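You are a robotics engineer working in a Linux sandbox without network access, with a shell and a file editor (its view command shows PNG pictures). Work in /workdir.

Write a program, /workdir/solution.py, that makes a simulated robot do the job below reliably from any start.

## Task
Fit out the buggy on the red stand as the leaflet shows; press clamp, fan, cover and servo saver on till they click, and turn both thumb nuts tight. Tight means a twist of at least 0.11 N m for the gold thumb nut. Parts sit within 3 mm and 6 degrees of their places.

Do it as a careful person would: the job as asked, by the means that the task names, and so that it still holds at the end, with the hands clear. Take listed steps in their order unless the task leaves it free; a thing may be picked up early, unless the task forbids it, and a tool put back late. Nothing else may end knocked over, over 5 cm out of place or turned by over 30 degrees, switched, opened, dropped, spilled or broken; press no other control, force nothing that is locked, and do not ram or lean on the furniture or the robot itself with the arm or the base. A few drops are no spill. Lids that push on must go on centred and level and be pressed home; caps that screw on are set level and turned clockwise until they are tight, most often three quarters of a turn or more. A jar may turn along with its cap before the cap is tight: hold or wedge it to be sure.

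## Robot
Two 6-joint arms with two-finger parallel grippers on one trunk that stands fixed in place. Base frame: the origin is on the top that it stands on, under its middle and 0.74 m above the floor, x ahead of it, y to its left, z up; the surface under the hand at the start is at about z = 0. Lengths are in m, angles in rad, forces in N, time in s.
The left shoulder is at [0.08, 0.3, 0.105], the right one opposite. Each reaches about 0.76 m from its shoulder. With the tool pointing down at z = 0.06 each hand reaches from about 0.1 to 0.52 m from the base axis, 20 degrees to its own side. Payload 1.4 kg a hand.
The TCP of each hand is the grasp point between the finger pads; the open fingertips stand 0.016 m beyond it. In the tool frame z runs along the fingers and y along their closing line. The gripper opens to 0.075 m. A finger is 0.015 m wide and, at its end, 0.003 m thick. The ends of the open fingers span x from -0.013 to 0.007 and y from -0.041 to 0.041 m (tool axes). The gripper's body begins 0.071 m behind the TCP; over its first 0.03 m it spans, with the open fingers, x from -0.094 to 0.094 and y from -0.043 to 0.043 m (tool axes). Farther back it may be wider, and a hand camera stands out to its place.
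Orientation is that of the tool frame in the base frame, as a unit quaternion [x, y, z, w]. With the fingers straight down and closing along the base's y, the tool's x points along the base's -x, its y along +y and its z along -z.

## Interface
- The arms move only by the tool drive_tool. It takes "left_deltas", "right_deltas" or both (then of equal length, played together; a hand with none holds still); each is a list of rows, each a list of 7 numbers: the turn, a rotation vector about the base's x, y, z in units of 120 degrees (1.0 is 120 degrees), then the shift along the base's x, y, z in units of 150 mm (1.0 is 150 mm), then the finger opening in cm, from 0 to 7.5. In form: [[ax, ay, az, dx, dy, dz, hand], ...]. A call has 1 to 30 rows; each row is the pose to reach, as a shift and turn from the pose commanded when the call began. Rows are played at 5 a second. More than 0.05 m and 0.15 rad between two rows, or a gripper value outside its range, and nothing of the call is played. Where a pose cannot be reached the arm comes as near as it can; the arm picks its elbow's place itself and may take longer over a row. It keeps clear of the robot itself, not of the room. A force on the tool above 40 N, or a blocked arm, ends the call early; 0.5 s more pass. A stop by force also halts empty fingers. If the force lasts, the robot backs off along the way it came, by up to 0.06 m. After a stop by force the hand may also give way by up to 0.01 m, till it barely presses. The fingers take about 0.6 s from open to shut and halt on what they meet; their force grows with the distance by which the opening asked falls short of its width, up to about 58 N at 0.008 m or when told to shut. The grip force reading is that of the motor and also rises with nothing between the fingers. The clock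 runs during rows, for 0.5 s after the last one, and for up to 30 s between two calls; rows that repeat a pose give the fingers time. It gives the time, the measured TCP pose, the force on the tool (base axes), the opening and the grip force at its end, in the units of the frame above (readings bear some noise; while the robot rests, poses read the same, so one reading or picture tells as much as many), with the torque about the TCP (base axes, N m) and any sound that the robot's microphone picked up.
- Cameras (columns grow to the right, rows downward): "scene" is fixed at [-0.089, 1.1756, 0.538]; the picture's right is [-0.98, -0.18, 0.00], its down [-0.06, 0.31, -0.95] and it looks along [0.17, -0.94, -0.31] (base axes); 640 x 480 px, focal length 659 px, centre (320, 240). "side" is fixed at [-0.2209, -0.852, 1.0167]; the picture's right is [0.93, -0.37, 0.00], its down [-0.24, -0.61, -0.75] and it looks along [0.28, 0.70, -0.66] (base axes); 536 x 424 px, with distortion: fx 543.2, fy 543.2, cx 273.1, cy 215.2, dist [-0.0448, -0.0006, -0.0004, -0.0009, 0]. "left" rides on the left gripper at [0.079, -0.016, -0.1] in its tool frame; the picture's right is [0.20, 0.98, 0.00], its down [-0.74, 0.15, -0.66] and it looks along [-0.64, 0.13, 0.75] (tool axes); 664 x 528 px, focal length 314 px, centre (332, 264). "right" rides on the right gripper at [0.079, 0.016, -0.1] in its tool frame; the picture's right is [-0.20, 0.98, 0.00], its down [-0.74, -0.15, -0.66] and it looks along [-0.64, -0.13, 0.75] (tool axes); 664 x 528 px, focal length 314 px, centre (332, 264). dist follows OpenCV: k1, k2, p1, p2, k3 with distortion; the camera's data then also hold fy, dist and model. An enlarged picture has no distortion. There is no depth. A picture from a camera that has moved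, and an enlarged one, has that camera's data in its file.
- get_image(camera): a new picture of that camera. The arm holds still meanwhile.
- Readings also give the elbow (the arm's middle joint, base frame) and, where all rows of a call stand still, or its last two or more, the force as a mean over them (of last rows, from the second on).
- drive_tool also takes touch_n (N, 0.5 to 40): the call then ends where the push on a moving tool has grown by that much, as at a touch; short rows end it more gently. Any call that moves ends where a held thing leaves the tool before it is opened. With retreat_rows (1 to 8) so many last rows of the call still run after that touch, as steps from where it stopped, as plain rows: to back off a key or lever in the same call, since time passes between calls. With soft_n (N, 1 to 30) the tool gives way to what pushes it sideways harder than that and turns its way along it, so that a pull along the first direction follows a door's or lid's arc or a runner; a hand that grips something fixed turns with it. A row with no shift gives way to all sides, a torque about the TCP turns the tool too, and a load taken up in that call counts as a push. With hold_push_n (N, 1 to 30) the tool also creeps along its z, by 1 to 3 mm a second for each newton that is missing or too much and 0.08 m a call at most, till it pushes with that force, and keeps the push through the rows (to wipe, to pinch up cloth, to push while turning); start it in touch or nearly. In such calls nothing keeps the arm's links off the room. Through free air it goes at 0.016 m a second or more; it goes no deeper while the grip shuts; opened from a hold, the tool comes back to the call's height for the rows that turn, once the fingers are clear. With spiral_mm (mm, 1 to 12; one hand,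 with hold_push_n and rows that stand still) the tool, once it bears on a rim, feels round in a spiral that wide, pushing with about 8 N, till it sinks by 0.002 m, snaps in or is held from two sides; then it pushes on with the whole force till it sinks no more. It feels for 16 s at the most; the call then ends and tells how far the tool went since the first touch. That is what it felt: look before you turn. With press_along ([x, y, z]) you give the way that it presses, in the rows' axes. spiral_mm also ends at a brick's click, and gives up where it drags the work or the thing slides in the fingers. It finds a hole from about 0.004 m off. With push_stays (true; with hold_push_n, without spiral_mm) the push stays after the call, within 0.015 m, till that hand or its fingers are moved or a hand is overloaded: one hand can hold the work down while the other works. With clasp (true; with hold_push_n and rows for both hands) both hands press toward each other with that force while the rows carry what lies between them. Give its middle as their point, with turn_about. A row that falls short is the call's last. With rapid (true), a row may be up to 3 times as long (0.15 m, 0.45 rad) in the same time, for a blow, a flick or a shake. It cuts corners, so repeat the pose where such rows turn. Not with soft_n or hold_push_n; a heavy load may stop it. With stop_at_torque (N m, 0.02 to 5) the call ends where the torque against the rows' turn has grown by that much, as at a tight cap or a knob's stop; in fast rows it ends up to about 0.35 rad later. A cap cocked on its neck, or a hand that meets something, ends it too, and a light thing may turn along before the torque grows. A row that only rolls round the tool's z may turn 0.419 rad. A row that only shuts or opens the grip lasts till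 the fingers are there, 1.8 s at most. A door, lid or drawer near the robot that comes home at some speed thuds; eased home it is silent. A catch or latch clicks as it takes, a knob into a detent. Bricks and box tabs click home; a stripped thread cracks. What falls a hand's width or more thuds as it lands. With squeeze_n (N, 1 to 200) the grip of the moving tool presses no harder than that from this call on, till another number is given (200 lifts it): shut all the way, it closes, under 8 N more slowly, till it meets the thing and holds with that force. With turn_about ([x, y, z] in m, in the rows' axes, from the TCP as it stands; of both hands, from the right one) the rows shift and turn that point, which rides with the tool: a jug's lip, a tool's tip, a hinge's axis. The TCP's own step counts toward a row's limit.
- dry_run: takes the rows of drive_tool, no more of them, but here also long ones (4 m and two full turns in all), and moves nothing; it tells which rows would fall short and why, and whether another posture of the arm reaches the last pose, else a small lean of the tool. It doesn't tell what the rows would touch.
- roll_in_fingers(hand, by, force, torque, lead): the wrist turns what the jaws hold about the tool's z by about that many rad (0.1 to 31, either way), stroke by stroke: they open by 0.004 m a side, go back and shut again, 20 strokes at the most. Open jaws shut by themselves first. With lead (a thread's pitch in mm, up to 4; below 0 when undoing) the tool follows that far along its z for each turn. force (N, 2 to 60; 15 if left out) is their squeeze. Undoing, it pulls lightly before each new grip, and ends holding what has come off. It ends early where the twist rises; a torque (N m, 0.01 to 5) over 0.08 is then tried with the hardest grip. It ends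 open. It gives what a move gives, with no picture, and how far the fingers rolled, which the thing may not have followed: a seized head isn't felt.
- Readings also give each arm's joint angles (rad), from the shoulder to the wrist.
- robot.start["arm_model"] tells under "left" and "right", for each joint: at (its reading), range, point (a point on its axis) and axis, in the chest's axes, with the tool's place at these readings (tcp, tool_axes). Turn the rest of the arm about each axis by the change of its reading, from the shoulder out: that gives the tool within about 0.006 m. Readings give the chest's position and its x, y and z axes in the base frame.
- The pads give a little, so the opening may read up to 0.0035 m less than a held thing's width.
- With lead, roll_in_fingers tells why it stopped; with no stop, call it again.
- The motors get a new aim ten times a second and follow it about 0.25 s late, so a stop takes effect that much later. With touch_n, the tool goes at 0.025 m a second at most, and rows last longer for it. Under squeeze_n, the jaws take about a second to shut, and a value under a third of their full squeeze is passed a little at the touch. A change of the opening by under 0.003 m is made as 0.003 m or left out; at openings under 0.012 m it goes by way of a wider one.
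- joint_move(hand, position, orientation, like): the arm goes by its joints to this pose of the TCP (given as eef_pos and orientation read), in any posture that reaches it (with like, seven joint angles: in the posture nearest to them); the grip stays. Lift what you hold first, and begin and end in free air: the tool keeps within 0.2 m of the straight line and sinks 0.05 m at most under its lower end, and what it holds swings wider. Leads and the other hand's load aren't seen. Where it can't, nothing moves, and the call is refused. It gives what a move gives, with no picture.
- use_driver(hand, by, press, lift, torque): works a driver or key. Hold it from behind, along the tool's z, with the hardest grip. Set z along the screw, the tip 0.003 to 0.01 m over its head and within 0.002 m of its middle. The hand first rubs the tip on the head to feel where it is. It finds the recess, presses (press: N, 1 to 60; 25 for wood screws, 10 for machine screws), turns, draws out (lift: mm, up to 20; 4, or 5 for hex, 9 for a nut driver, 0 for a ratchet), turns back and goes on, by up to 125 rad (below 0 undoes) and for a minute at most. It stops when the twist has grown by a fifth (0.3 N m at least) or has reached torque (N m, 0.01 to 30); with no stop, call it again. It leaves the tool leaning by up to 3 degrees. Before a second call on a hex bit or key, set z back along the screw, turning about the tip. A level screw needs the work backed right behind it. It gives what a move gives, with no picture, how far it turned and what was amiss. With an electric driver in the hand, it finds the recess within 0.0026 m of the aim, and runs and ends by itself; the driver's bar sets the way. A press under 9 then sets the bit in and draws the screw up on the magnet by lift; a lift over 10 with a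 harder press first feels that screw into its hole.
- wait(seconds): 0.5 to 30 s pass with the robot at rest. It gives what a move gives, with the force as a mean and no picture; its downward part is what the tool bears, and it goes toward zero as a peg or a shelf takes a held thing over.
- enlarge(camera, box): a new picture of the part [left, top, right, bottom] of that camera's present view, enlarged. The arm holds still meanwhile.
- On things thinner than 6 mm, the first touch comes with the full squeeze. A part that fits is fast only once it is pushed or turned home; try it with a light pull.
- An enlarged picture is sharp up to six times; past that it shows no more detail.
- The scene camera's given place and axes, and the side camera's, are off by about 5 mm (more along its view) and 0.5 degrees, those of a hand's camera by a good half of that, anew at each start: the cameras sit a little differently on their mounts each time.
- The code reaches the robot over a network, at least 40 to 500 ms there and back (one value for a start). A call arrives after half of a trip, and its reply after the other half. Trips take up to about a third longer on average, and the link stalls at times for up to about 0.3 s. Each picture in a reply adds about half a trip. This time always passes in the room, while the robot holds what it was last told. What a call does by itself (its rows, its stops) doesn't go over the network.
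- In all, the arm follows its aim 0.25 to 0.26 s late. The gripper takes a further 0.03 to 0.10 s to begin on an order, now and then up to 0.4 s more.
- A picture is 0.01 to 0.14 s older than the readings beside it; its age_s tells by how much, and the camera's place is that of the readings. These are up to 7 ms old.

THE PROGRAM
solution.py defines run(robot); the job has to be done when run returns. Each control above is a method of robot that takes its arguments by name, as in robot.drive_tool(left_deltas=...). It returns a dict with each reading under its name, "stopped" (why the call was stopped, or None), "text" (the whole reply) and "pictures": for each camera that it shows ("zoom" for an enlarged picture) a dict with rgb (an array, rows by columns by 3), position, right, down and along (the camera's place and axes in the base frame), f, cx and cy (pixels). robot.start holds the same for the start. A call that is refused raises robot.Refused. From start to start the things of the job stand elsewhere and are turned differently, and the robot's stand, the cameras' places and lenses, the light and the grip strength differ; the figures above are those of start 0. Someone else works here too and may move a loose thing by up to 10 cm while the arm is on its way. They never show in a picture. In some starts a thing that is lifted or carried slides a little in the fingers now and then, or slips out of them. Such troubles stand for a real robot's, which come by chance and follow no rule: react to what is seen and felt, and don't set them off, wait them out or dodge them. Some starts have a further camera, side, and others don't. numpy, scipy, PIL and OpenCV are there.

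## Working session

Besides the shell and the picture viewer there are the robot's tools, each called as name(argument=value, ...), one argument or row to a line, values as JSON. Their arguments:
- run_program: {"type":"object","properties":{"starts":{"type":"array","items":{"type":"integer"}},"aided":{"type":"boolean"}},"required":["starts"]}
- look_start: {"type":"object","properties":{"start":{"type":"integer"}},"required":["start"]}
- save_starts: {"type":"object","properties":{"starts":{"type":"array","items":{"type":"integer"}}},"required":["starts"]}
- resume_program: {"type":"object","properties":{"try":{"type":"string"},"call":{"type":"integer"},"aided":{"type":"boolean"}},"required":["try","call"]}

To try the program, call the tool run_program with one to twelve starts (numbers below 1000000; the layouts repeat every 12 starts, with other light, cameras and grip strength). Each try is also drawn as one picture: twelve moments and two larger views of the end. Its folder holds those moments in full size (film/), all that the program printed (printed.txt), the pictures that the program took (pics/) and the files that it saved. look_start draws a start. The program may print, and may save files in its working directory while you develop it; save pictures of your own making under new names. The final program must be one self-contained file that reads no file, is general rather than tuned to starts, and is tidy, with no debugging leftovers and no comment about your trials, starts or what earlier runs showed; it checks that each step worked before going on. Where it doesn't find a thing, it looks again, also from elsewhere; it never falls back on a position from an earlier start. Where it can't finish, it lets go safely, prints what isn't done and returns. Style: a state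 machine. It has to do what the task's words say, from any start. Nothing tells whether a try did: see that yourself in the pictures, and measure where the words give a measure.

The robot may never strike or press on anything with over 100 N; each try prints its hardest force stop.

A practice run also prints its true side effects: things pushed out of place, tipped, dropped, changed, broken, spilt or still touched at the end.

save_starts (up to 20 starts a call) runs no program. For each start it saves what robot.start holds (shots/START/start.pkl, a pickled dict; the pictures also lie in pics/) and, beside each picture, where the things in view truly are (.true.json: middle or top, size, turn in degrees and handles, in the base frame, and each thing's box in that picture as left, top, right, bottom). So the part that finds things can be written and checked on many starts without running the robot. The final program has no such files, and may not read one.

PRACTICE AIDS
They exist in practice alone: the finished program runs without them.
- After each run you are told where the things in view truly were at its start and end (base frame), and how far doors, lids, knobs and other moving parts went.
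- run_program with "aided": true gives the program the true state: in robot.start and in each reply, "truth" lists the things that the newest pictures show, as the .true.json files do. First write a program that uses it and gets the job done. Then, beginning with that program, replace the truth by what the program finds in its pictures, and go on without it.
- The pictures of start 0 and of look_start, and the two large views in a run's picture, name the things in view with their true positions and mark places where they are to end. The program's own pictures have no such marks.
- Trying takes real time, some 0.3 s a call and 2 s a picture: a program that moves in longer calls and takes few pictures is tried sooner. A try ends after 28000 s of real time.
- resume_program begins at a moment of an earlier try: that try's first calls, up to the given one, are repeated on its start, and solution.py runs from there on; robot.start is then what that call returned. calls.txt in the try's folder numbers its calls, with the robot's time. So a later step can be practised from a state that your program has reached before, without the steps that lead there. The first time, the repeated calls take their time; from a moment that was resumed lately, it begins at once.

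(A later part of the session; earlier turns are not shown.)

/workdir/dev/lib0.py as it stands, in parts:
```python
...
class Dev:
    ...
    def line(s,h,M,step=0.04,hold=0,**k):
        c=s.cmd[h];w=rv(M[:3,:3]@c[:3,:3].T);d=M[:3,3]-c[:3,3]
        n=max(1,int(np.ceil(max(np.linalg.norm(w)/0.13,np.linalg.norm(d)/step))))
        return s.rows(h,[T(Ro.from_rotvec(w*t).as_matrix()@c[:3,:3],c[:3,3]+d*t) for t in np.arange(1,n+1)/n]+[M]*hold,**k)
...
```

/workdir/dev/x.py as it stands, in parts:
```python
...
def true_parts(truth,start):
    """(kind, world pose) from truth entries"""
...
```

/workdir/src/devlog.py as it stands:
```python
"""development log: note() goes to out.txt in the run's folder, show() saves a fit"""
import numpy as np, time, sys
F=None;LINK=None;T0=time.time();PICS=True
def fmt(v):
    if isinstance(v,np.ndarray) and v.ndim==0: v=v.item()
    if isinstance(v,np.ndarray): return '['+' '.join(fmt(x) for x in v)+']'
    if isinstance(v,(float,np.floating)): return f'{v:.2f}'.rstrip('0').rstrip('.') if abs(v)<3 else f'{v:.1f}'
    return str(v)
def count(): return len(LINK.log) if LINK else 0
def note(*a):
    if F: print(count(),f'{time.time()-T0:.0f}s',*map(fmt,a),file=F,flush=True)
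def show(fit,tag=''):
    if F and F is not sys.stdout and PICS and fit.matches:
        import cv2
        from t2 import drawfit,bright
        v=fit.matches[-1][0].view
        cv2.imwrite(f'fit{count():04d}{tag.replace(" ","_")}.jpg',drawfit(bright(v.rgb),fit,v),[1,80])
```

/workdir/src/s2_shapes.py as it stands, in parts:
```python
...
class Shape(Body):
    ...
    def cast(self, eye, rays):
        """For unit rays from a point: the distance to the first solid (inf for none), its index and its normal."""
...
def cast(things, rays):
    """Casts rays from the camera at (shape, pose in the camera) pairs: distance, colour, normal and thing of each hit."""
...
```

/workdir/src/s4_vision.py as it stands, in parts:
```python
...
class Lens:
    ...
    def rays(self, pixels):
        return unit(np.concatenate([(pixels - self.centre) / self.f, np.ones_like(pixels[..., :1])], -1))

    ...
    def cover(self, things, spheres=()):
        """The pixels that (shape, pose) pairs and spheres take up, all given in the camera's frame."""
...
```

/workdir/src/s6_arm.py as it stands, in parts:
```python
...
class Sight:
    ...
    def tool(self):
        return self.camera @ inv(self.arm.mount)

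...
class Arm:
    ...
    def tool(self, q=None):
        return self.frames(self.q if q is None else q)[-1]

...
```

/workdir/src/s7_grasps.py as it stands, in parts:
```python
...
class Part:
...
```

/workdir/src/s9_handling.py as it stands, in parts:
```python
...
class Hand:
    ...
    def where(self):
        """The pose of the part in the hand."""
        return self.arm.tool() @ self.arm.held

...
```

run_program(
  starts=[20,21,22,23,1],
  aided=true,
)

```text
start 20: the program ran to its end; ended at 132 s after 54 calls; force stops 0; side effects: none; picture: runs/032_start20/film.png
truly, at the start (base frame, m): silver buggy motor middle [0.438, -0.06, 0.018], turned 67.0 degrees; orange speed controller middle [0.424, 0.298, 0.012], turned 41.0 degrees; purple receiver middle [0.434, 0.372, 0.008], turned -144.0 degrees; red banded servo middle [0.464, 0.083, 0.021], turned 83.0 degrees; long stick pack middle [0.34, -0.095, 0.012], turned -70.0 degrees; blue battery strap middle [0.187, -0.148, 0.007], turned -19.0 degrees; red finned motor clamp middle [0.529, -0.171, 0.013], turned -120.0 degrees; black cooling fan middle [0.119, 0.233, 0.006], turned -172.0 degrees; clear receiver cover middle [0.177, -0.053, 0.01], turned 113.0 degrees; white servo saver middle [0.434, 0.227, 0.006], turned -6.0 degrees; gold thumb nut middle [0.225, 0.103, 0.006], turned -11.0 degrees; gold thumb nut middle [0.327, -0.193, 0.006], turned -87.0 degrees; front right buggy wheel middle [0.407, 0.225, 0.062], turned to -0.0 degrees (shut 0.0, open 360.0); club address label middle [0.5, -0.308, 0.075], turned -90.0 degrees; boxed bearings middle [0.392, -0.348, 0.012], turned -90.0 degrees; boxed shocks middle [0.342, -0.27, 0.011], turned -90.0 degrees
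truly, at the end (base frame, m): silver buggy motor middle [0.438, -0.06, 0.018], turned 67.0 degrees; orange speed controller middle [0.424, 0.298, 0.012], turned 41.0 degrees; purple receiver middle [0.434, 0.372, 0.008], turned -144.0 degrees; red banded servo middle [0.464, 0.083, 0.021], turned 83.0 degrees; long stick pack middle [0.34, -0.095, 0.012], turned -70.0 degrees; blue battery strap middle [0.187, -0.148, 0.007], turned -19.0 degrees; red finned motor clamp middle [0.529, -0.171, 0.013], turned -120.0 degrees; black cooling fan middle [0.119, 0.233, 0.006], turned -172.0 degrees; clear receiver cover middle [0.177, -0.053, 0.01], turned 113.0 degrees; white servo saver middle [0.434, 0.227, 0.006], turned -6.0 degrees; gold thumb nut middle [0.225, 0.103, 0.006], turned -11.0 degrees; gold thumb nut middle [0.327, -0.193, 0.006], turned -87.0 degrees; front left buggy wheel middle [0.233, 0.225, 0.062], turned to -0.0 degrees (shut 0.0, open 360.0); rear left buggy wheel middle [0.233, -0.035, 0.062], turned to -0.0 degrees (shut 0.0, open 360.0); buggy chassis middle [0.32, 0.104, 0.076], turned -90.0 degrees; front right buggy wheel middle [0.407, 0.225, 0.062], turned to -0.0 degrees (shut 0.0, open 360.0)
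truly, parts that move: front right buggy wheel turns from 0 (shut) to 360 (open) degrees: -0 at the start, -0 to -0 on the way, -0 at the end; rear left buggy wheel turns from 0 (shut) to 360 (open) degrees: -0 at the start, -0 to -0 on the way, -0 at the end; rear right buggy wheel turns from 0 (shut) to 360 (open) degrees: -0 at the start, -0 to -0 on the way, -0 at the end; front left buggy wheel turns from 0 (shut) to 360 (open) degrees: -0 at the start, -0 to -0 on the way, -0 at the end; brown spares carton left bottom flap turns from 90 (shut) to 0 (open) degrees: 0 at the start, 0 to 0 on the way, 0 at the end; brown spares carton front bottom flap turns from 90 (shut) to 0 (open) degrees: 0 at the start, 0 to 0 on the way, 0 at the end; brown spares carton left wall turns from 90 (shut) to 0 (open) degrees: 2 at the start, 2 to 2 on the way, 2 at the end

start 21: the program ran to its end; ended at 113 s after 47 calls; force stops 0; side effects: none; picture: runs/032_start21/film.png
truly, at the start (base frame, m): silver buggy motor middle [0.415, -0.186, 0.018], turned 94.0 degrees; orange speed controller middle [0.355, 0.242, 0.012], turned 103.0 degrees; purple receiver middle [0.254, 0.342, 0.008], turned -19.0 degrees; red banded servo middle [0.074, 0.143, 0.021], turned -156.0 degrees; long stick pack middle [0.132, -0.009, 0.012], turned 101.0 degrees; blue battery strap middle [0.151, -0.179, 0.007], turned -14.0 degrees; red finned motor clamp middle [0.396, -0.059, 0.013], turned 95.0 degrees; black cooling fan middle [0.432, 0.25, 0.006], turned 71.0 degrees; clear receiver cover middle [0.211, 0.205, 0.01], turned -8.0 degrees; white servo saver middle [0.139, 0.202, 0.006], turned -157.0 degrees; gold thumb nut middle [0.285, -0.163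, 0.006], turned -4.0 degrees; gold thumb nut middle [0.015, 0.088, 0.006], turned -146.0 degrees; club address label middle [0.45, -0.358, 0.075], turned -90.0 degrees; label feeder middle [0.476, -0.358, 0.038], turned -90.0 degrees; front right buggy wheel middle [0.357, 0.175, 0.062], turned to -0.0 degrees (shut 0.0, open 360.0); boxed shocks middle [0.292, -0.32, 0.011], turned -90.0 degrees
truly, at the end (base frame, m): silver buggy motor middle [0.415, -0.186, 0.018], turned 94.0 degrees; orange speed controller middle [0.355, 0.242, 0.012], turned 103.0 degrees; purple receiver middle [0.254, 0.342, 0.008], turned -19.0 degrees; red banded servo middle [0.074, 0.143, 0.021], turned -156.0 degrees; long stick pack middle [0.132, -0.009, 0.012], turned 101.0 degrees; blue battery strap middle [0.151, -0.179, 0.007], turned -14.0 degrees; red finned motor clamp middle [0.396, -0.059, 0.013], turned 95.0 degrees; black cooling fan middle [0.432, 0.25, 0.006], turned 71.0 degrees; clear receiver cover middle [0.211, 0.205, 0.01], turned -8.0 degrees; white servo saver middle [0.139, 0.202, 0.006], turned -157.0 degrees; gold thumb nut middle [0.285, -0.163, 0.006], turned -4.0 degrees; gold thumb nut middle [0.015, 0.088, 0.006], turned -146.0 degrees; club address label middle [0.45, -0.358, 0.075], turned -90.0 degrees; label feeder middle [0.476, -0.358, 0.038], turned -90.0 degrees; boxed bearings middle [0.342, -0.398, 0.012], turned -90.0 degrees; boxed shocks middle [0.292, -0.32, 0.011], turned -90.0 degrees
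truly, parts that move: front right buggy wheel turns from 0 (shut) to 360 (open) degrees: -0 at the start, -0 to -0 on the way, -0 at the end; rear left buggy wheel turns from 0 (shut) to 360 (open) degrees: -0 at the start, -0 to -0 on the way, -0 at the end; rear right buggy wheel turns from 0 (shut) to 360 (open) degrees: -0 at the start, -0 to -0 on the way, -0 at the end; front left buggy wheel turns from 0 (shut) to 360 (open) degrees: -0 at the start, -0 to -0 on the way, -0 at the end; brown spares carton left bottom flap turns from 90 (shut) to 0 (open) degrees: 0 at the start, 0 to 0 on the way, 0 at the end; brown spares carton left wall turns from 90 (shut) to 0 (open) degrees: 2 at the start, 2 to 2 on the way, 2 at the end; brown spares carton front bottom flap turns from 90 (shut) to 0 (open) degrees: 0 at the start, 0 to 0 on the way, 0 at the end

start 22: the program ran to its end; ended at 124 s after 49 calls; force stops 0; side effects: none; picture: runs/032_start22/film.png
truly, at the start (base frame, m): silver buggy motor middle [0.412, -0.019, 0.018], turned 138.0 degrees; orange speed controller middle [0.307, 0.222, 0.012], turned 135.0 degrees; purple receiver middle [0.121, 0.122, 0.008], turned 110.0 degrees; red banded servo middle [0.146, 0.234, 0.021], turned -151.0 degrees; long stick pack middle [0.186, -0.159, 0.012], turned -15.0 degrees; blue battery strap middle [0.191, -0.226, 0.007], turned 1.0 degrees; red finned motor clamp middle [0.39, -0.151, 0.013], turned 117.0 degrees; black cooling fan middle [0.352, 0.289, 0.006], turned 177.0 degrees; clear receiver cover middle [0.116, -0.006, 0.01], turned -91.0 degrees; white servo saver middle [0.178, 0.024, 0.006], turned -27.0 degrees; gold thumb nut middle [0.298, 0.284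, 0.006], turned 53.0 degrees; gold thumb nut middle [0.364, -0.3, 0.006], turned 135.0 degrees; club address label middle [0.45, -0.358, 0.075], turned -90.0 degrees; label feeder middle [0.476, -0.358, 0.038], turned -90.0 degrees; front right buggy wheel middle [0.357, 0.175, 0.062], turned to -0.0 degrees (shut 0.0, open 360.0); boxed shocks middle [0.292, -0.32, 0.011], turned -90.0 degrees
truly, at the end (base frame, m): silver buggy motor middle [0.412, -0.019, 0.018], turned 138.0 degrees; orange speed controller middle [0.307, 0.222, 0.012], turned 135.0 degrees; purple receiver middle [0.121, 0.122, 0.008], turned 110.0 degrees; red banded servo middle [0.146, 0.234, 0.021], turned -151.0 degrees; long stick pack middle [0.186, -0.159, 0.012], turned -15.0 degrees; blue battery strap middle [0.191, -0.226, 0.007], turned 1.0 degrees; red finned motor clamp middle [0.39, -0.151, 0.013], turned 117.0 degrees; black cooling fan middle [0.352, 0.289, 0.006], turned 177.0 degrees; clear receiver cover middle [0.116, -0.006, 0.01], turned -91.0 degrees; white servo saver middle [0.178, 0.024, 0.006], turned -27.0 degrees; gold thumb nut middle [0.298, 0.284, 0.006], turned 53.0 degrees; gold thumb nut middle [0.364, -0.3, 0.006], turned 135.0 degrees; buggy leaflet middle [0.582, 0.022, 0.133], turned -87.0 degrees; front right buggy wheel middle [0.357, 0.175, 0.062], turned to -0.0 degrees (shut 0.0, open 360.0); rear right buggy wheel middle [0.357, -0.085, 0.062], turned to -0.0 degrees (shut 0.0, open 360.0); buggy chassis middle [0.27, 0.054, 0.076], turned -90.0 degrees
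truly, parts that move: front right buggy wheel turns from 0 (shut) to 360 (open) degrees: -0 at the start, -0 to -0 on the way, -0 at the end; rear left buggy wheel turns from 0 (shut) to 360 (open) degrees: -0 at the start, -0 to -0 on the way, -0 at the end; rear right buggy wheel turns from 0 (shut) to 360 (open) degrees: -0 at the start, -0 to -0 on the way, -0 at the end; front left buggy wheel turns from 0 (shut) to 360 (open) degrees: -0 at the start, -0 to -0 on the way, -0 at the end; brown spares carton left bottom flap turns from 90 (shut) to 0 (open) degrees: 0 at the start, 0 to 0 on the way, 0 at the end; brown spares carton left wall turns from 90 (shut) to 0 (open) degrees: 2 at the start, 2 to 2 on the way, 2 at the end; brown spares carton front bottom flap turns from 90 (shut) to 0 (open) degrees: 0 at the start, 0 to 0 on the way, 0 at the end

start 23: the program ran to its end; ended at 119 s after 51 calls; force stops 0; side effects: none; picture: runs/032_start23/film.png
truly, at the start (base frame, m): silver buggy motor middle [0.269, -0.157, 0.018], turned -8.0 degrees; orange speed controller middle [0.31, -0.077, 0.012], turned 32.0 degrees; purple receiver middle [0.428, 0.025, 0.008], turned 163.0 degrees; red banded servo middle [0.185, 0.246, 0.021], turned -100.0 degrees; long stick pack middle [0.117, -0.137, 0.012], turned -33.0 degrees; blue battery strap middle [0.368, -0.269, 0.007], turned 89.0 degrees; red finned motor clamp middle [0.448, -0.23, 0.013], turned 95.0 degrees; black cooling fan middle [0.272, 0.206, 0.006], turned -175.0 degrees; clear receiver cover middle [0.162, 0.324, 0.01], turned -164.0 degrees; white servo saver middle [0.37, -0.011, 0.006], turned 55.0 degrees; gold thumb nut middle [0.378, 0.317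, 0.006], turned -20.0 degrees; gold thumb nut middle [0.384, -0.087, 0.006], turned 109.0 degrees; club address label middle [0.45, -0.358, 0.075], turned -90.0 degrees; label feeder middle [0.476, -0.358, 0.038], turned -90.0 degrees; front right buggy wheel middle [0.357, 0.175, 0.062], turned to -0.0 degrees (shut 0.0, open 360.0); boxed shocks middle [0.292, -0.32, 0.011], turned -90.0 degrees
truly, at the end (base frame, m): silver buggy motor middle [0.269, -0.157, 0.018], turned -8.0 degrees; orange speed controller middle [0.31, -0.077, 0.012], turned 32.0 degrees; purple receiver middle [0.428, 0.025, 0.008], turned 163.0 degrees; red banded servo middle [0.185, 0.246, 0.021], turned -100.0 degrees; long stick pack middle [0.117, -0.137, 0.012], turned -33.0 degrees; blue battery strap middle [0.368, -0.269, 0.007], turned 89.0 degrees; red finned motor clamp middle [0.448, -0.23, 0.013], turned 95.0 degrees; black cooling fan middle [0.272, 0.206, 0.006], turned -175.0 degrees; clear receiver cover middle [0.162, 0.324, 0.01], turned -164.0 degrees; white servo saver middle [0.37, -0.011, 0.006], turned 55.0 degrees; gold thumb nut middle [0.378, 0.317, 0.006], turned -20.0 degrees; gold thumb nut middle [0.384, -0.087, 0.006], turned 109.0 degrees; front left buggy wheel middle [0.183, 0.175, 0.062], turned to -0.0 degrees (shut 0.0, open 360.0); front right buggy wheel middle [0.357, 0.175, 0.062], turned to -0.0 degrees (shut 0.0, open 360.0); buggy chassis middle [0.27, 0.054, 0.076], turned -90.0 degrees; rear left buggy wheel middle [0.183, -0.085, 0.062], turned to -0.0 degrees (shut 0.0, open 360.0)
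truly, parts that move: front right buggy wheel turns from 0 (shut) to 360 (open) degrees: -0 at the start, -0 to -0 on the way, -0 at the end; rear left buggy wheel turns from 0 (shut) to 360 (open) degrees: -0 at the start, -0 to -0 on the way, -0 at the end; rear right buggy wheel turns from 0 (shut) to 360 (open) degrees: -0 at the start, -0 to -0 on the way, -0 at the end; front left buggy wheel turns from 0 (shut) to 360 (open) degrees: -0 at the start, -0 to -0 on the way, -0 at the end; brown spares carton left bottom flap turns from 90 (shut) to 0 (open) degrees: 0 at the start, 0 to 0 on the way, 0 at the end; brown spares carton left wall turns from 90 (shut) to 0 (open) degrees: 2 at the start, 2 to 2 on the way, 2 at the end; brown spares carton front bottom flap turns from 90 (shut) to 0 (open) degrees: 0 at the start, 0 to 0 on the way, 0 at the end

start 1: the program ran to its end; ended at 122 s after 50 calls; force stops 0; side effects: none; picture: runs/032_start1/film.png
truly, at the start (base frame, m): silver buggy motor middle [0.455, 0.148, 0.018], turned -167.0 degrees; orange speed controller middle [0.244, 0.513, 0.012], turned -131.0 degrees; purple receiver middle [0.397, 0.503, 0.008], turned -142.0 degrees; red banded servo middle [0.103, 0.458, 0.021], turned 74.0 degrees; long stick pack middle [0.174, 0.192, 0.012], turned 21.0 degrees; blue battery strap middle [0.19, -0.003, 0.007], turned 2.0 degrees; red finned motor clamp middle [0.338, 0.099, 0.013], turned 31.0 degrees; black cooling fan middle [0.428, 0.413, 0.006], turned -154.0 degrees; clear receiver cover middle [0.351, 0.564, 0.01], turned -74.0 degrees; white servo saver middle [0.207, 0.367, 0.006], turned 165.0 degrees; gold thumb nut middle [0.128, 0.082, 0.006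], turned -42.0 degrees; gold thumb nut middle [0.178, 0.471, 0.006], turned 115.0 degrees; brown spares carton left top flap middle [0.414, -0.285, 0.008], turned to 0.0 degrees (shut 90.0, open 0.0); brown spares carton front top flap middle [0.418, -0.315, 0.002], turned to 0.0 degrees (shut 90.0, open 0.0); brown spares carton left wall middle [0.332, -0.285, 0.008], turned to 2.0 degrees (shut 90.0, open 0.0); boxed bearings middle [0.392, -0.148, 0.012], turned -90.0 degrees
truly, at the end (base frame, m): silver buggy motor middle [0.455, 0.148, 0.018], turned -167.0 degrees; orange speed controller middle [0.244, 0.513, 0.012], turned -131.0 degrees; purple receiver middle [0.397, 0.503, 0.008], turned -142.0 degrees; red banded servo middle [0.103, 0.458, 0.021], turned 74.0 degrees; long stick pack middle [0.174, 0.192, 0.012], turned 21.0 degrees; blue battery strap middle [0.19, -0.003, 0.007], turned 2.0 degrees; red finned motor clamp middle [0.338, 0.099, 0.013], turned 31.0 degrees; black cooling fan middle [0.428, 0.413, 0.006], turned -154.0 degrees; clear receiver cover middle [0.351, 0.564, 0.01], turned -74.0 degrees; white servo saver middle [0.207, 0.367, 0.006], turned 165.0 degrees; gold thumb nut middle [0.128, 0.082, 0.006], turned -42.0 degrees; gold thumb nut middle [0.178, 0.471, 0.006], turned 115.0 degrees; club address label middle [0.5, -0.108, 0.075], turned -90.0 degrees; boxed shocks middle [0.342, -0.07, 0.011], turned -90.0 degrees; boxed bearings middle [0.392, -0.148, 0.012], turned -90.0 degrees; label feeder middle [0.526, -0.108, 0.038], turned -90.0 degrees
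truly, parts that move: brown spares carton left top flap turns from 90 (shut) to 0 (open) degrees: 0 at the start, 0 to 0 on the way, 0 at the end; brown spares carton front top flap turns from 90 (shut) to 0 (open) degrees: 0 at the start, 0 to 0 on the way, 0 at the end; brown spares carton left wall turns from 90 (shut) to 0 (open) degrees: 2 at the start, 2 to 2 on the way, 2 at the end; rear left buggy wheel turns from 0 (shut) to 360 (open) degrees: -0 at the start, -0 to -0 on the way, -0 at the end; rear right buggy wheel turns from 0 (shut) to 360 (open) degrees: -0 at the start, -0 to -0 on the way, -0 at the end; front left buggy wheel turns from 0 (shut) to 360 (open) degrees: -0 at the start, -0 to -0 on the way, -0 at the end; brown spares carton back bottom flap turns from 90 (shut) to 0 (open) degrees: 0 at the start, 0 to 0 on the way, 0 at the end; brown spares carton back wall turns from 90 (shut) to 0 (open) degrees: 178 at the start, 178 to 178 on the way, 178 at the end
```

```bash
cd /workdir; grep -l -i "Traceback" runs/03[012]*/out.txt; for d in runs/03[012]*; do echo $d $(grep -c buggy $d/out.txt) $(tail -n 2 $d/out.txt | tr '\n' ' '); done; cat dev/x.py | sed -n 60,97p; cat dev/mont.py; grep -n "def " dev/t2.py
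```

```text
runs/030_start12 20 47 87s wanted 1177.9 787 8400 47 88s gain 17.5
runs/031_start14 22 55 109s wanted 863.6 706 8400 55 109s gain 36.6
runs/031_start15 21 51 110s wanted 955.3 687 8476 51 111s gain 36.5
runs/031_start16 23 52 114s wanted 1067.5 855 8400 52 114s gain 38.3
runs/031_start17 21 56 108s wanted 990.3 578 8471 56 109s gain 34.2
runs/031_start18 23 53 113s wanted 874.5 644 8476 53 113s gain 26.9
runs/031_start19 18 48 109s wanted 900.7 514 8389 48 109s gain 37.4
runs/032_start1 23 50 103s wanted 786.0 546 8389 50 103s gain 36.3
runs/032_start20 26 54 111s wanted 911.0 665 8476 54 111s gain 30.2
runs/032_start21 21 47 105s wanted 1006.4 713 8400 47 105s gain 33.1
runs/032_start22 22 49 101s wanted 1020.1 754 8400 49 102s gain 33.7
runs/032_start23 23 51 101s wanted 930.5 740 8400 51 102s gain 36.2
        d['last']=log[d['n']-1]['last']
    return D
KEY={'silver':MOTOR,'clamp':CLAMP,'orange':CONTROLLER,'fan':FAN,'purple':RECEIVER,'clear':COVER,'banded':SERVO,'saver':SAVER,'pack':PACK,'strap':STRAP,'gold':NUT}
def true_parts(truth,start):
    """(kind, world pose) from truth entries"""
    O=inv(BB(start));out=[]
    for t in truth:
        k=next((v for n,v in KEY.items() if n in t['name']),None)
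        if k is None or 'size' not in t: continue
        c=t['centre'];z=t['foot_top_z'][0]
        if k is MOTOR: W=flat(c[0],c[1],z,t['yaw']*DEG)@flat(-.007,0)
        else:
            W=flat(c[0],c[1],z,(t['yaw']+90)*DEG)
            if k is SAVER: W=W@flat(0,-.0085)
            if k is CLAMP and t['tilt']>45: W=W@CLAMP.rests[1]
        out.append((k,O@W))
    return out
PARK={'left':np.array([.9,-.3,1.2,1.3,0,0]),'right':np.array([-.9,-.3,1.2,1.3,0,0])}
def calibrate(A,h,things,n=6,f=None):
    a=A[h];sp=space(A,h,things);rng=np.random.default_rng(1)
    for k in range(n):
        if k<2: cams=cameras_facing(np.array([0,0,.05]),[.3,.33],np.radians([65,75,85]),np.radians(np.arange(0,360,30)));q=best_view(a,sp,cams,.05)
        else:
            cams=cameras_facing(np.array([rng.uniform(-.06,.06),rng.uniform(-.1,.1),.05]),[.2,.24,.3],np.radians([40,55,70,85]),np.radians(np.arange(0,360,30)));q=best_view(a,sp,cams,.04,rng)
        if q is None or not go(a,sp,q): continue
        s=a.look([None,[166,0,498,264]])
        if k==0: print('mount',mount_fit(a,s),file=f);s.camera=a.tool(s.q)@a.mount
        pred=s.camera;fit=register(a,s)
        print(h,k,round(fit.score,2),(step_of(inv(pred)@s.camera)*1000).round(1),file=f,flush=True)
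def checkpoint(L,A,extra=None):
    L.call('wait',seconds=.5)
    pickle.dump((len(L.log),{h:{k:v for k,v in a.__dict__.items() if k!='link'} for h,a in A.items()},extra),open(f'ck{len(L.log)}.pkl','wb'));print('checkpoint',len(L.log))
def resume(robot,path):
    n,D,extra=pickle.load(open('/workdir/runs/'+path,'rb'));L=LogLink(robot);L.log=[None]*n;A={}
    for h in HANDS: A[h]=Arm.__new__(Arm);A[h].__dict__.update(D[h]);A[h].link=L
    L.arms=A;O=A['left'].origin
    return L,A,[(BUGGY,np.eye(4)),(FURNITURE,np.eye(4)),(MAST,O)]+[(ARM_FOOT,O@flat(.06,.3*s)) for s in(1,-1)],extra
def down(p,yaw): return pose(rot(2,yaw)@DOWN,p)
import cv2,numpy as np,sys,os
def mont(files,out,cols=3,w=640):
    ims=[]
    for f in files:
        im=cv2.imread(f) if isinstance(f,str) else f
        h=int(w*0.795);s=min(w/im.shape[1],h/im.shape[0]);im=cv2.resize(im,None,fx=s,fy=s,interpolation=cv2.INTER_AREA if s<1 else cv2.INTER_CUBIC)
        c=np.zeros((h,w,3),np.uint8);c[:im.shape[0],:im.shape[1]]=im[:h,:w]
        if isinstance(f,str): cv2.putText(c,os.path.basename(f)[:-4],(3,14),0,0.5,(0,255,255),1)
        ims.append(c)
    while len(ims)%cols: ims.append(np.zeros_like(ims[0]))
    cv2.imwrite(out,np.vstack([np.hstack(ims[i:i+cols]) for i in range(0,len(ims),cols)]))
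if __name__=='__main__':
    mont(sys.argv[3:],'/workdir/pics/a.png',int(sys.argv[1]),int(sys.argv[2]))
6:def load(f):
9:def camT(p): return pose(squared_up(np.array([p['right'],p['down'],p['along']]).T),p['position'])
10:def readq(r,h):
13:def readT(r,h): return pose(Rotation.from_quat(r[h+'_orientation']).as_matrix(),r[h+'_eef_pos'])
14:def bright(rgb,s=1,g=0.7):
17:def draw(im,view,shape,where,others=(),s=1,col=(0,255,0),allsolids=True):
32:def drawfit(im,fit,view,s=1):
39:def ortho(view,cam,origin,u,v,ur,vr,s=4.0,grid=10,gain=1.0):
55:def shots(run):
66:def bundle(builder,params,free,data,iters=3,reaches=(6,3),extra=None,verbose=True):
89:def mk(solids,corners,rough=()):
```

```bash
cd /workdir; cat > dev/sv.py <<'E'
"""survey data of all layouts: load(start) -> bench, D, true parts"""
from r import *
from mont import mont
RUNS={int(d.split('start')[-1]):d for d in glob.glob('/workdir/runs/03[012]_*')}
class Still:
    def __init__(s,state): s.state=state;s.clicks=0
def load(i):
    S=pickle.load(open(RUNS[i]+'/survey.pkl','rb'));b=S['bench'];log=pickle.load(open(RUNS[i]+'/log.pkl','rb'))
    for a in b.arms.values(): a.link=Still(log[-1]['r'])
    return b,S['D'],[Part(k,w) for k,w in true_parts(S['truth'],i)]
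HL=Lens(LENS[2],LENS[:2],(664,528))
E
cat > /tmp/a.py <<'E'
import sys;sys.path.insert(0,'/workdir/dev')
from sv import *
ims=[]
for i in sorted(RUNS):
    b,D,P=load(i);print(i,len(D),sum(d['located'] for d in D),len(P));ims.append(D[2 if i%2 else 7]['rgb'][:400,:,::-1])
cv2.imwrite('pics/a.png',np.vstack([np.hstack(ims[k:k+3]) for k in range(0,12,3)]))
E
python /tmp/a.py
```

```text
1 17 11 12
12 16 12 12
14 20 17 12
15 18 14 12
16 19 14 12
17 17 13 12
18 19 15 12
19 17 16 12
20 20 14 12
21 17 13 12
22 18 14 12
23 19 15 12
```

View /workdir/pics/a.png

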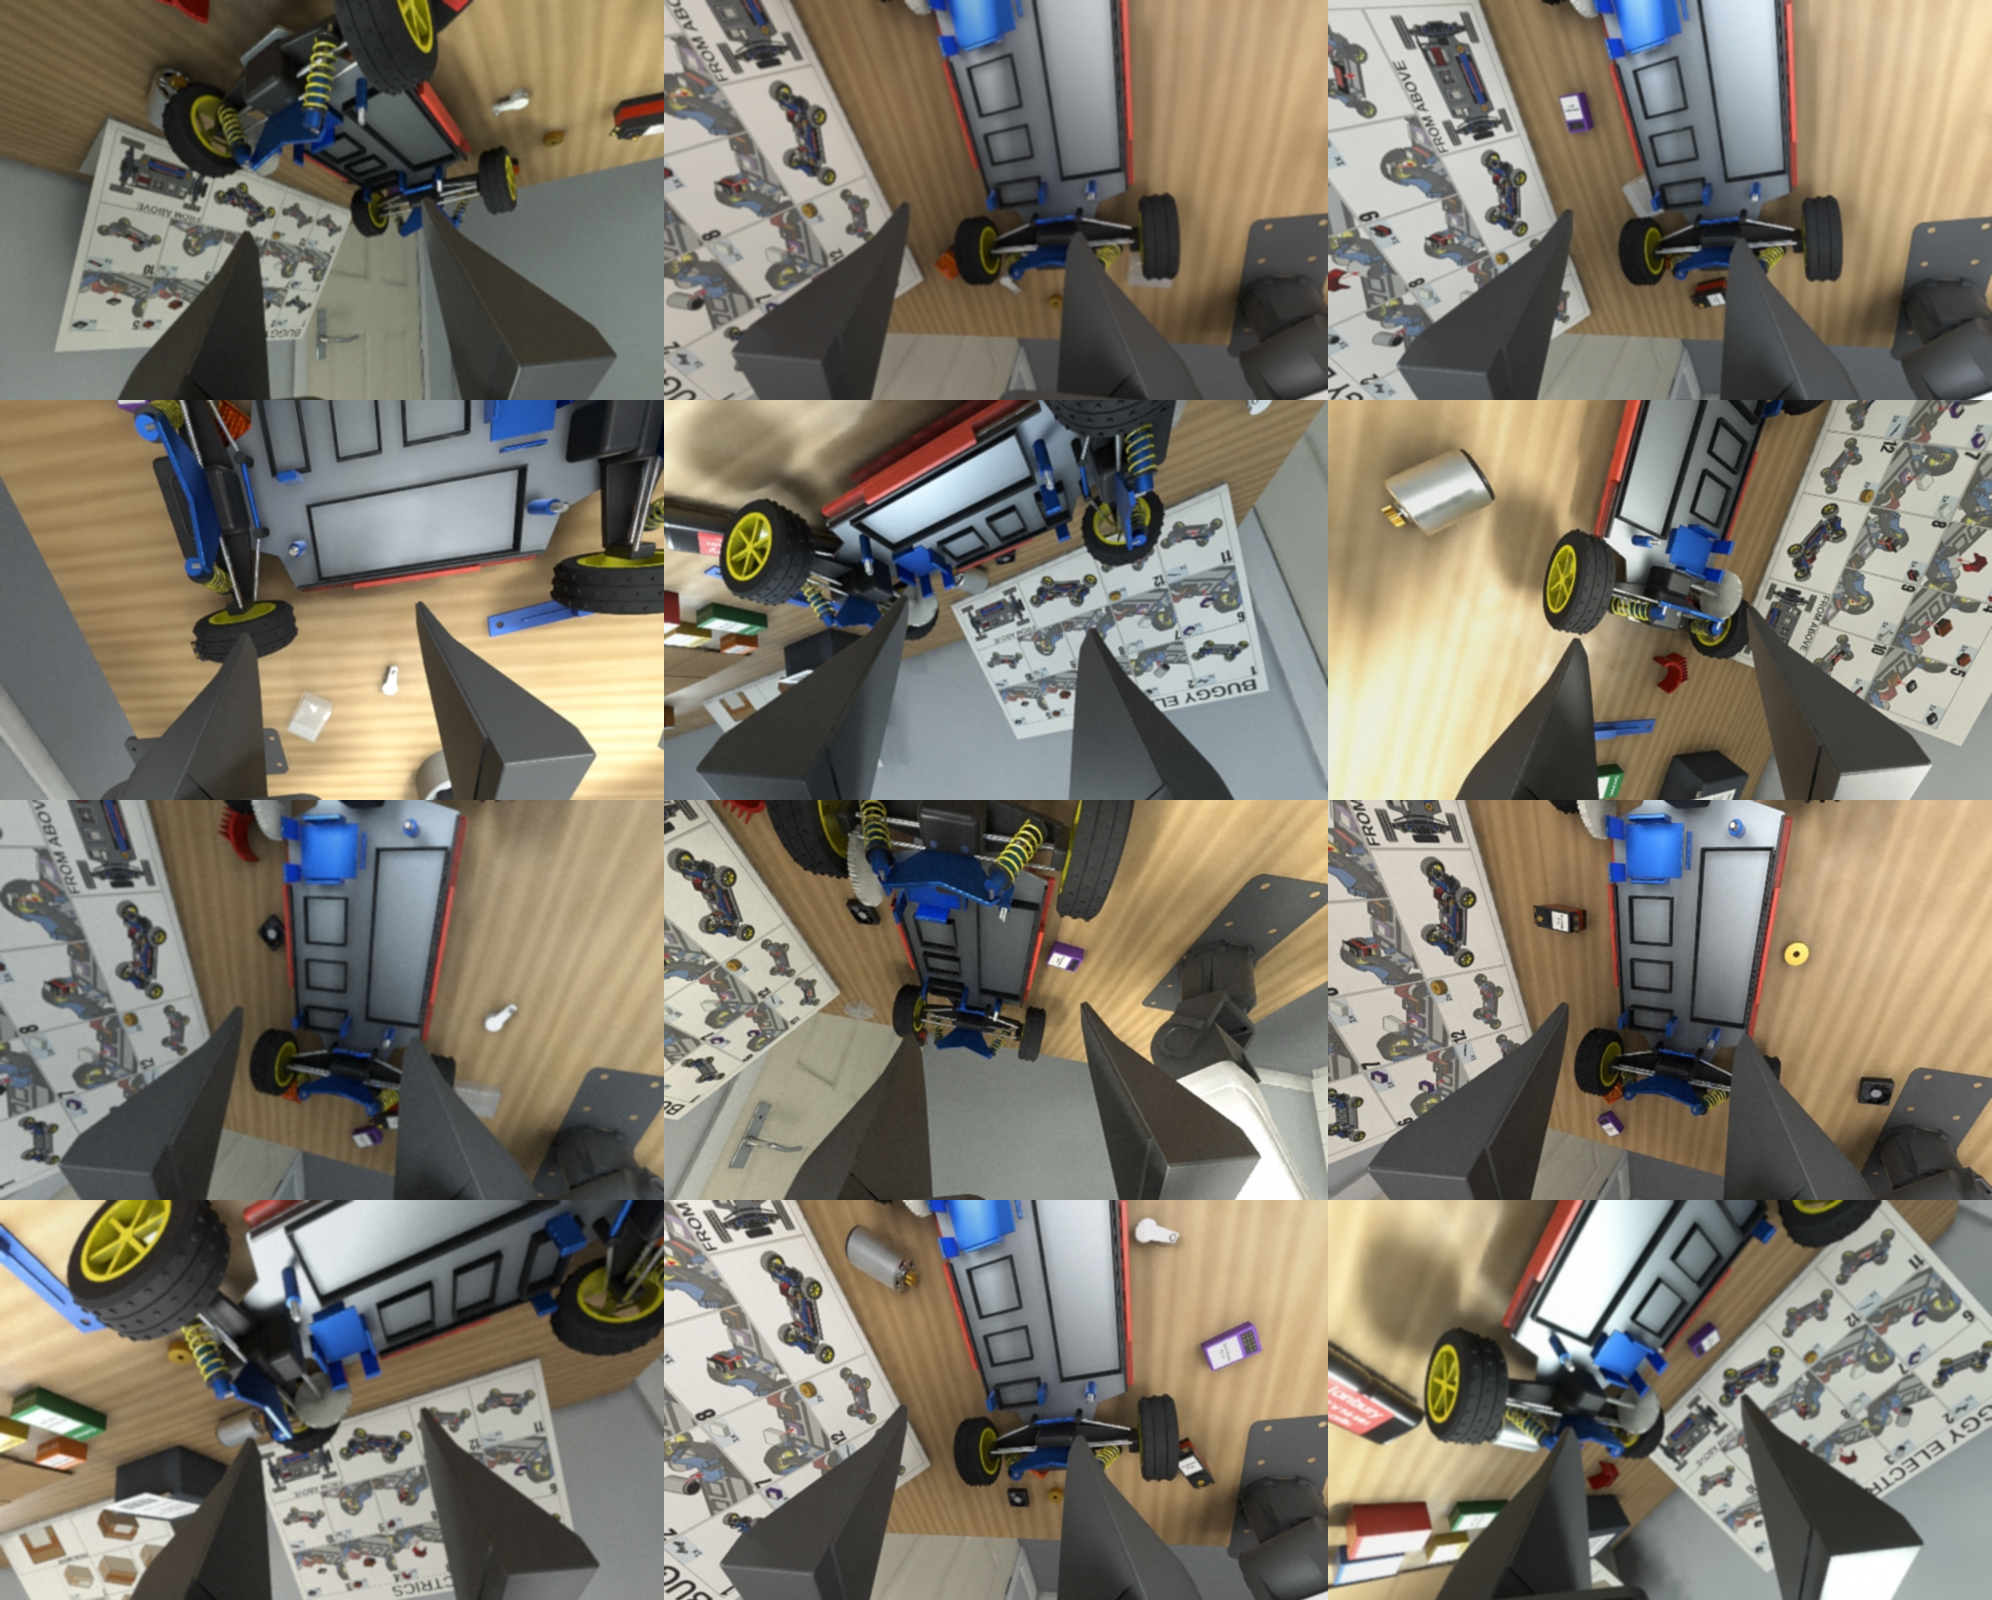

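```bash
cd /workdir; cat > dev/c1.py <<'E'
"""labelled pixels of the surveys -> dev/pix.pkl"""
from sv import *
rng=np.random.default_rng(0);OUT=[]
uv=np.stack(np.meshgrid(np.arange(664),np.arange(528)),-1).astype(float);RAYS=HL.rays(uv)
for i in sorted(RUNS):
    b,D,P=load(i)
    for n,d in enumerate(D):
        a=b.arms[d['hand']];cam=d['camera'] if d['located'] else a.tool(d['q'])@a.mount
        th=[(p.kind.shape,inv(cam)@p.where) for p in P];m=HL.cover(th);free=cv2.dilate(d['mask'],np.ones((7,7)))==0
        lab=np.full((528,664),-1);sel=(m>0)&free
        if sel.any():
            dist,col,nor,t=cast(th,RAYS[sel]);lab[sel]=np.where(t>=0,np.array([KIT.index(p.kind) for p in P])[t]*32+col,-1)
        R=RAYS@cam[:3,:3].T;s=-cam[2,3]/np.minimum(R[...,2],-1e-3);G=cam[:3,3]+R*s[...,None]
        wood=free&(cv2.dilate(m,np.ones((9,9)))==0)&(G[...,0]<.17)&(G[...,0]>-.3)&(G[...,1]<.3)&(G[...,1]>-.25)&(R[...,2]<-.2)
        lab[wood]=1000
        L=np.float32(lab);pure=(cv2.dilate(L,np.ones((3,3)))==cv2.erode(L,np.ones((3,3))))&(lab>=0)
        OUT.append(dict(start=i,n=n,hand=d['hand'],located=d['located'],cam=cam,lab=np.int16(np.where(pure,lab,-1))))
pickle.dump(OUT,open('/tmp/pix.pkl','wb'))
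E
time python dev/c1.py
cat > /tmp/a.py <<'E'
import sys;sys.path.insert(0,'/workdir/dev')
from sv import *
O=pickle.load(open('/tmp/pix.pkl','rb'))
for i in sorted(RUNS):
    b,D,P=load(i)
    for h in HANDS:
        s=''
        for o in O:
            if o['start']==i and o['hand']==h:
                c=np.float32(D[o['n']]['rgb'][o['lab']==1000]);c=c[(c[:,1]>60)&(c[:,1]<170)]
                if len(c)>500: s+=' %2.0f/%2.0f'%tuple(np.median(np.log((c[:,:2]+10)/(c[:,1:]+10)),0)*100)
        print(i,h[0],s)
E
python /tmp/a.py
```

```text
1 l  16/31 15/30 15/30 15/28 15/31 13/29 16/32 11/24 14/27 15/29 11/24
1 r  11/28 13/33 14/34 13/33 13/34 13/33
12 l  18/30 17/30 17/29 19/30 19/30 16/26 18/28 18/28 17/30 16/27 17/31
12 r  16/29 15/28 15/26 16/30 16/30
14 l  14/27 14/27 15/28 15/27 14/25 13/25 15/27 14/25 14/27 12/22 14/28
14 r  14/27 13/26 14/27 14/26 14/28 13/26 14/28 14/29 13/26
15 l  19/32 17/30 16/27 20/32 17/29 16/27 17/27 16/29 15/27 17/28 19/31
15 r  17/31 16/30 16/32 15/27 15/31 15/29 16/31
16 l  11/24 10/24 11/23 12/25 11/24  9/20  9/21 10/23 12/25 11/25 10/22
16 r  12/25 12/25 13/25 14/27 13/27 12/27 12/27
17 l  17/34 17/34 18/35 17/35 17/33 17/32 17/35 16/34 14/28 15/33 16/34
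17 r  14/29 15/32 14/30 14/31 16/35 15/34
18 l  13/27 13/26 11/24 12/24 12/26 14/29 14/28 13/25 14/27 11/26 13/26
18 r  10/24  9/24  9/23 10/26  9/21  9/26  9/24 11/26
19 l  16/33 15/30 15/32 15/31 15/33 14/32 14/29 15/31 15/30 15/32 15/31
19 r  16/32 17/34 17/36 17/34 17/36 17/33
20 l  19/31 16/27 17/30 21/33 18/29 17/29 17/28 16/28 16/29 16/27 20/32
20 r  20/32 18/30 17/27 19/32 20/33 20/33 19/32 21/32 18/33
21 l  20/30 20/31 21/32 20/30 20/30 19/27 19/28 21/31 18/30 19/33 19/32
21 r  16/30 16/30 16/30 16/31 17/29 16/29
22 l  17/30 17/30 18/30 19/29 16/29 16/25 17/30 17/28 17/31 17/30
22 r  15/31 14/28 16/31 16/32 16/31 15/30 17/30
23 l  13/28 13/28 14/29 15/27 12/27 13/25 15/29 11/27 14/28 12/30 12/30
23 r  14/30 12/30 11/28 12/30 14/29 14/30 11/29 13/30
real	0m14.784s
user	0m11.759s
sys	0m0.796s
```

```bash
cd /workdir; cat > dev/c2.py <<'E'
from sv import *
O=pickle.load(open('/tmp/pix.pkl','rb'));rng=np.random.default_rng(0);F={}
def tones(rgb):
    l=np.log(np.float32(rgb)+12);return np.stack([l.mean(-1),l[...,0]-l[...,1],l[...,1]-l[...,2]],-1)
for i in sorted(RUNS):
    b,D,P=load(i)
    for o in O:
        if o['start']!=i or not o['located']: continue
        rgb=D[o['n']]['rgb'];f=tones(rgb);w=f[(o['lab']==1000)&(rgb[...,1]>50)&(rgb[...,1]<180)]
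        if len(w)<500: continue
        f[...,1:]-=np.median(w[:,1:],0)-(.15,.29)
        for l in np.unique(o['lab'][o['lab']>=0]):
            c=f[o['lab']==l];F.setdefault(int(l),[]).append(c[rng.integers(len(c),size=min(len(c),1500 if l==1000 else 250))])
F={l:np.vstack(v) for l,v in F.items()};pickle.dump(F,open('/tmp/F.pkl','wb'));ims=[]
for l,f in sorted(F.items()):
    if len(f)<150: continue
    name='wood' if l==1000 else KIT[l//32].name[:8]+' '+COLOUR_NAMES[l%32]
    def H(a,b,ra,rb):
        h=np.histogram2d(b,a,(90,90),(rb,ra))[0];h=np.log1p(h/h.max()*60)/np.log(61);return cv2.resize(np.uint8(h[::-1]*255),(180,180),interpolation=0)
    im=cv2.cvtColor(np.hstack([H(f[:,1],f[:,2],(-.9,1.6),(-1,1.5)),H(f[:,1]+f[:,2],f[:,0],(-1.2,2),(2.6,5.7))]),8)
    cv2.drawMarker(im,(int(.9/2.5*180),180-int(1/2.5*180)),(0,0,255),0,8);cv2.drawMarker(im,(int(1.05/2.5*180),180-int(1.29/2.5*180)),(0,255,0),0,8)
    for x,c in((0,(0,0,255)),(.44,(0,255,0))): cv2.line(im,(180+int((x+1.2)/3.2*180),170),(180+int((x+1.2)/3.2*180),180),c)
    cv2.rectangle(im,(0,0),(360,180),(90,90,0));cv2.putText(im,name+f' {len(f)}',(3,12),0,.45,(0,255,255));ims.append(im)
while len(ims)%5: ims.append(0*ims[0])
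cv2.imwrite('pics/a.png',np.vstack([np.hstack(ims[k:k+5]) for k in range(0,len(ims),5)]))
E
python dev/c2.py
```

```text
(no output)
```

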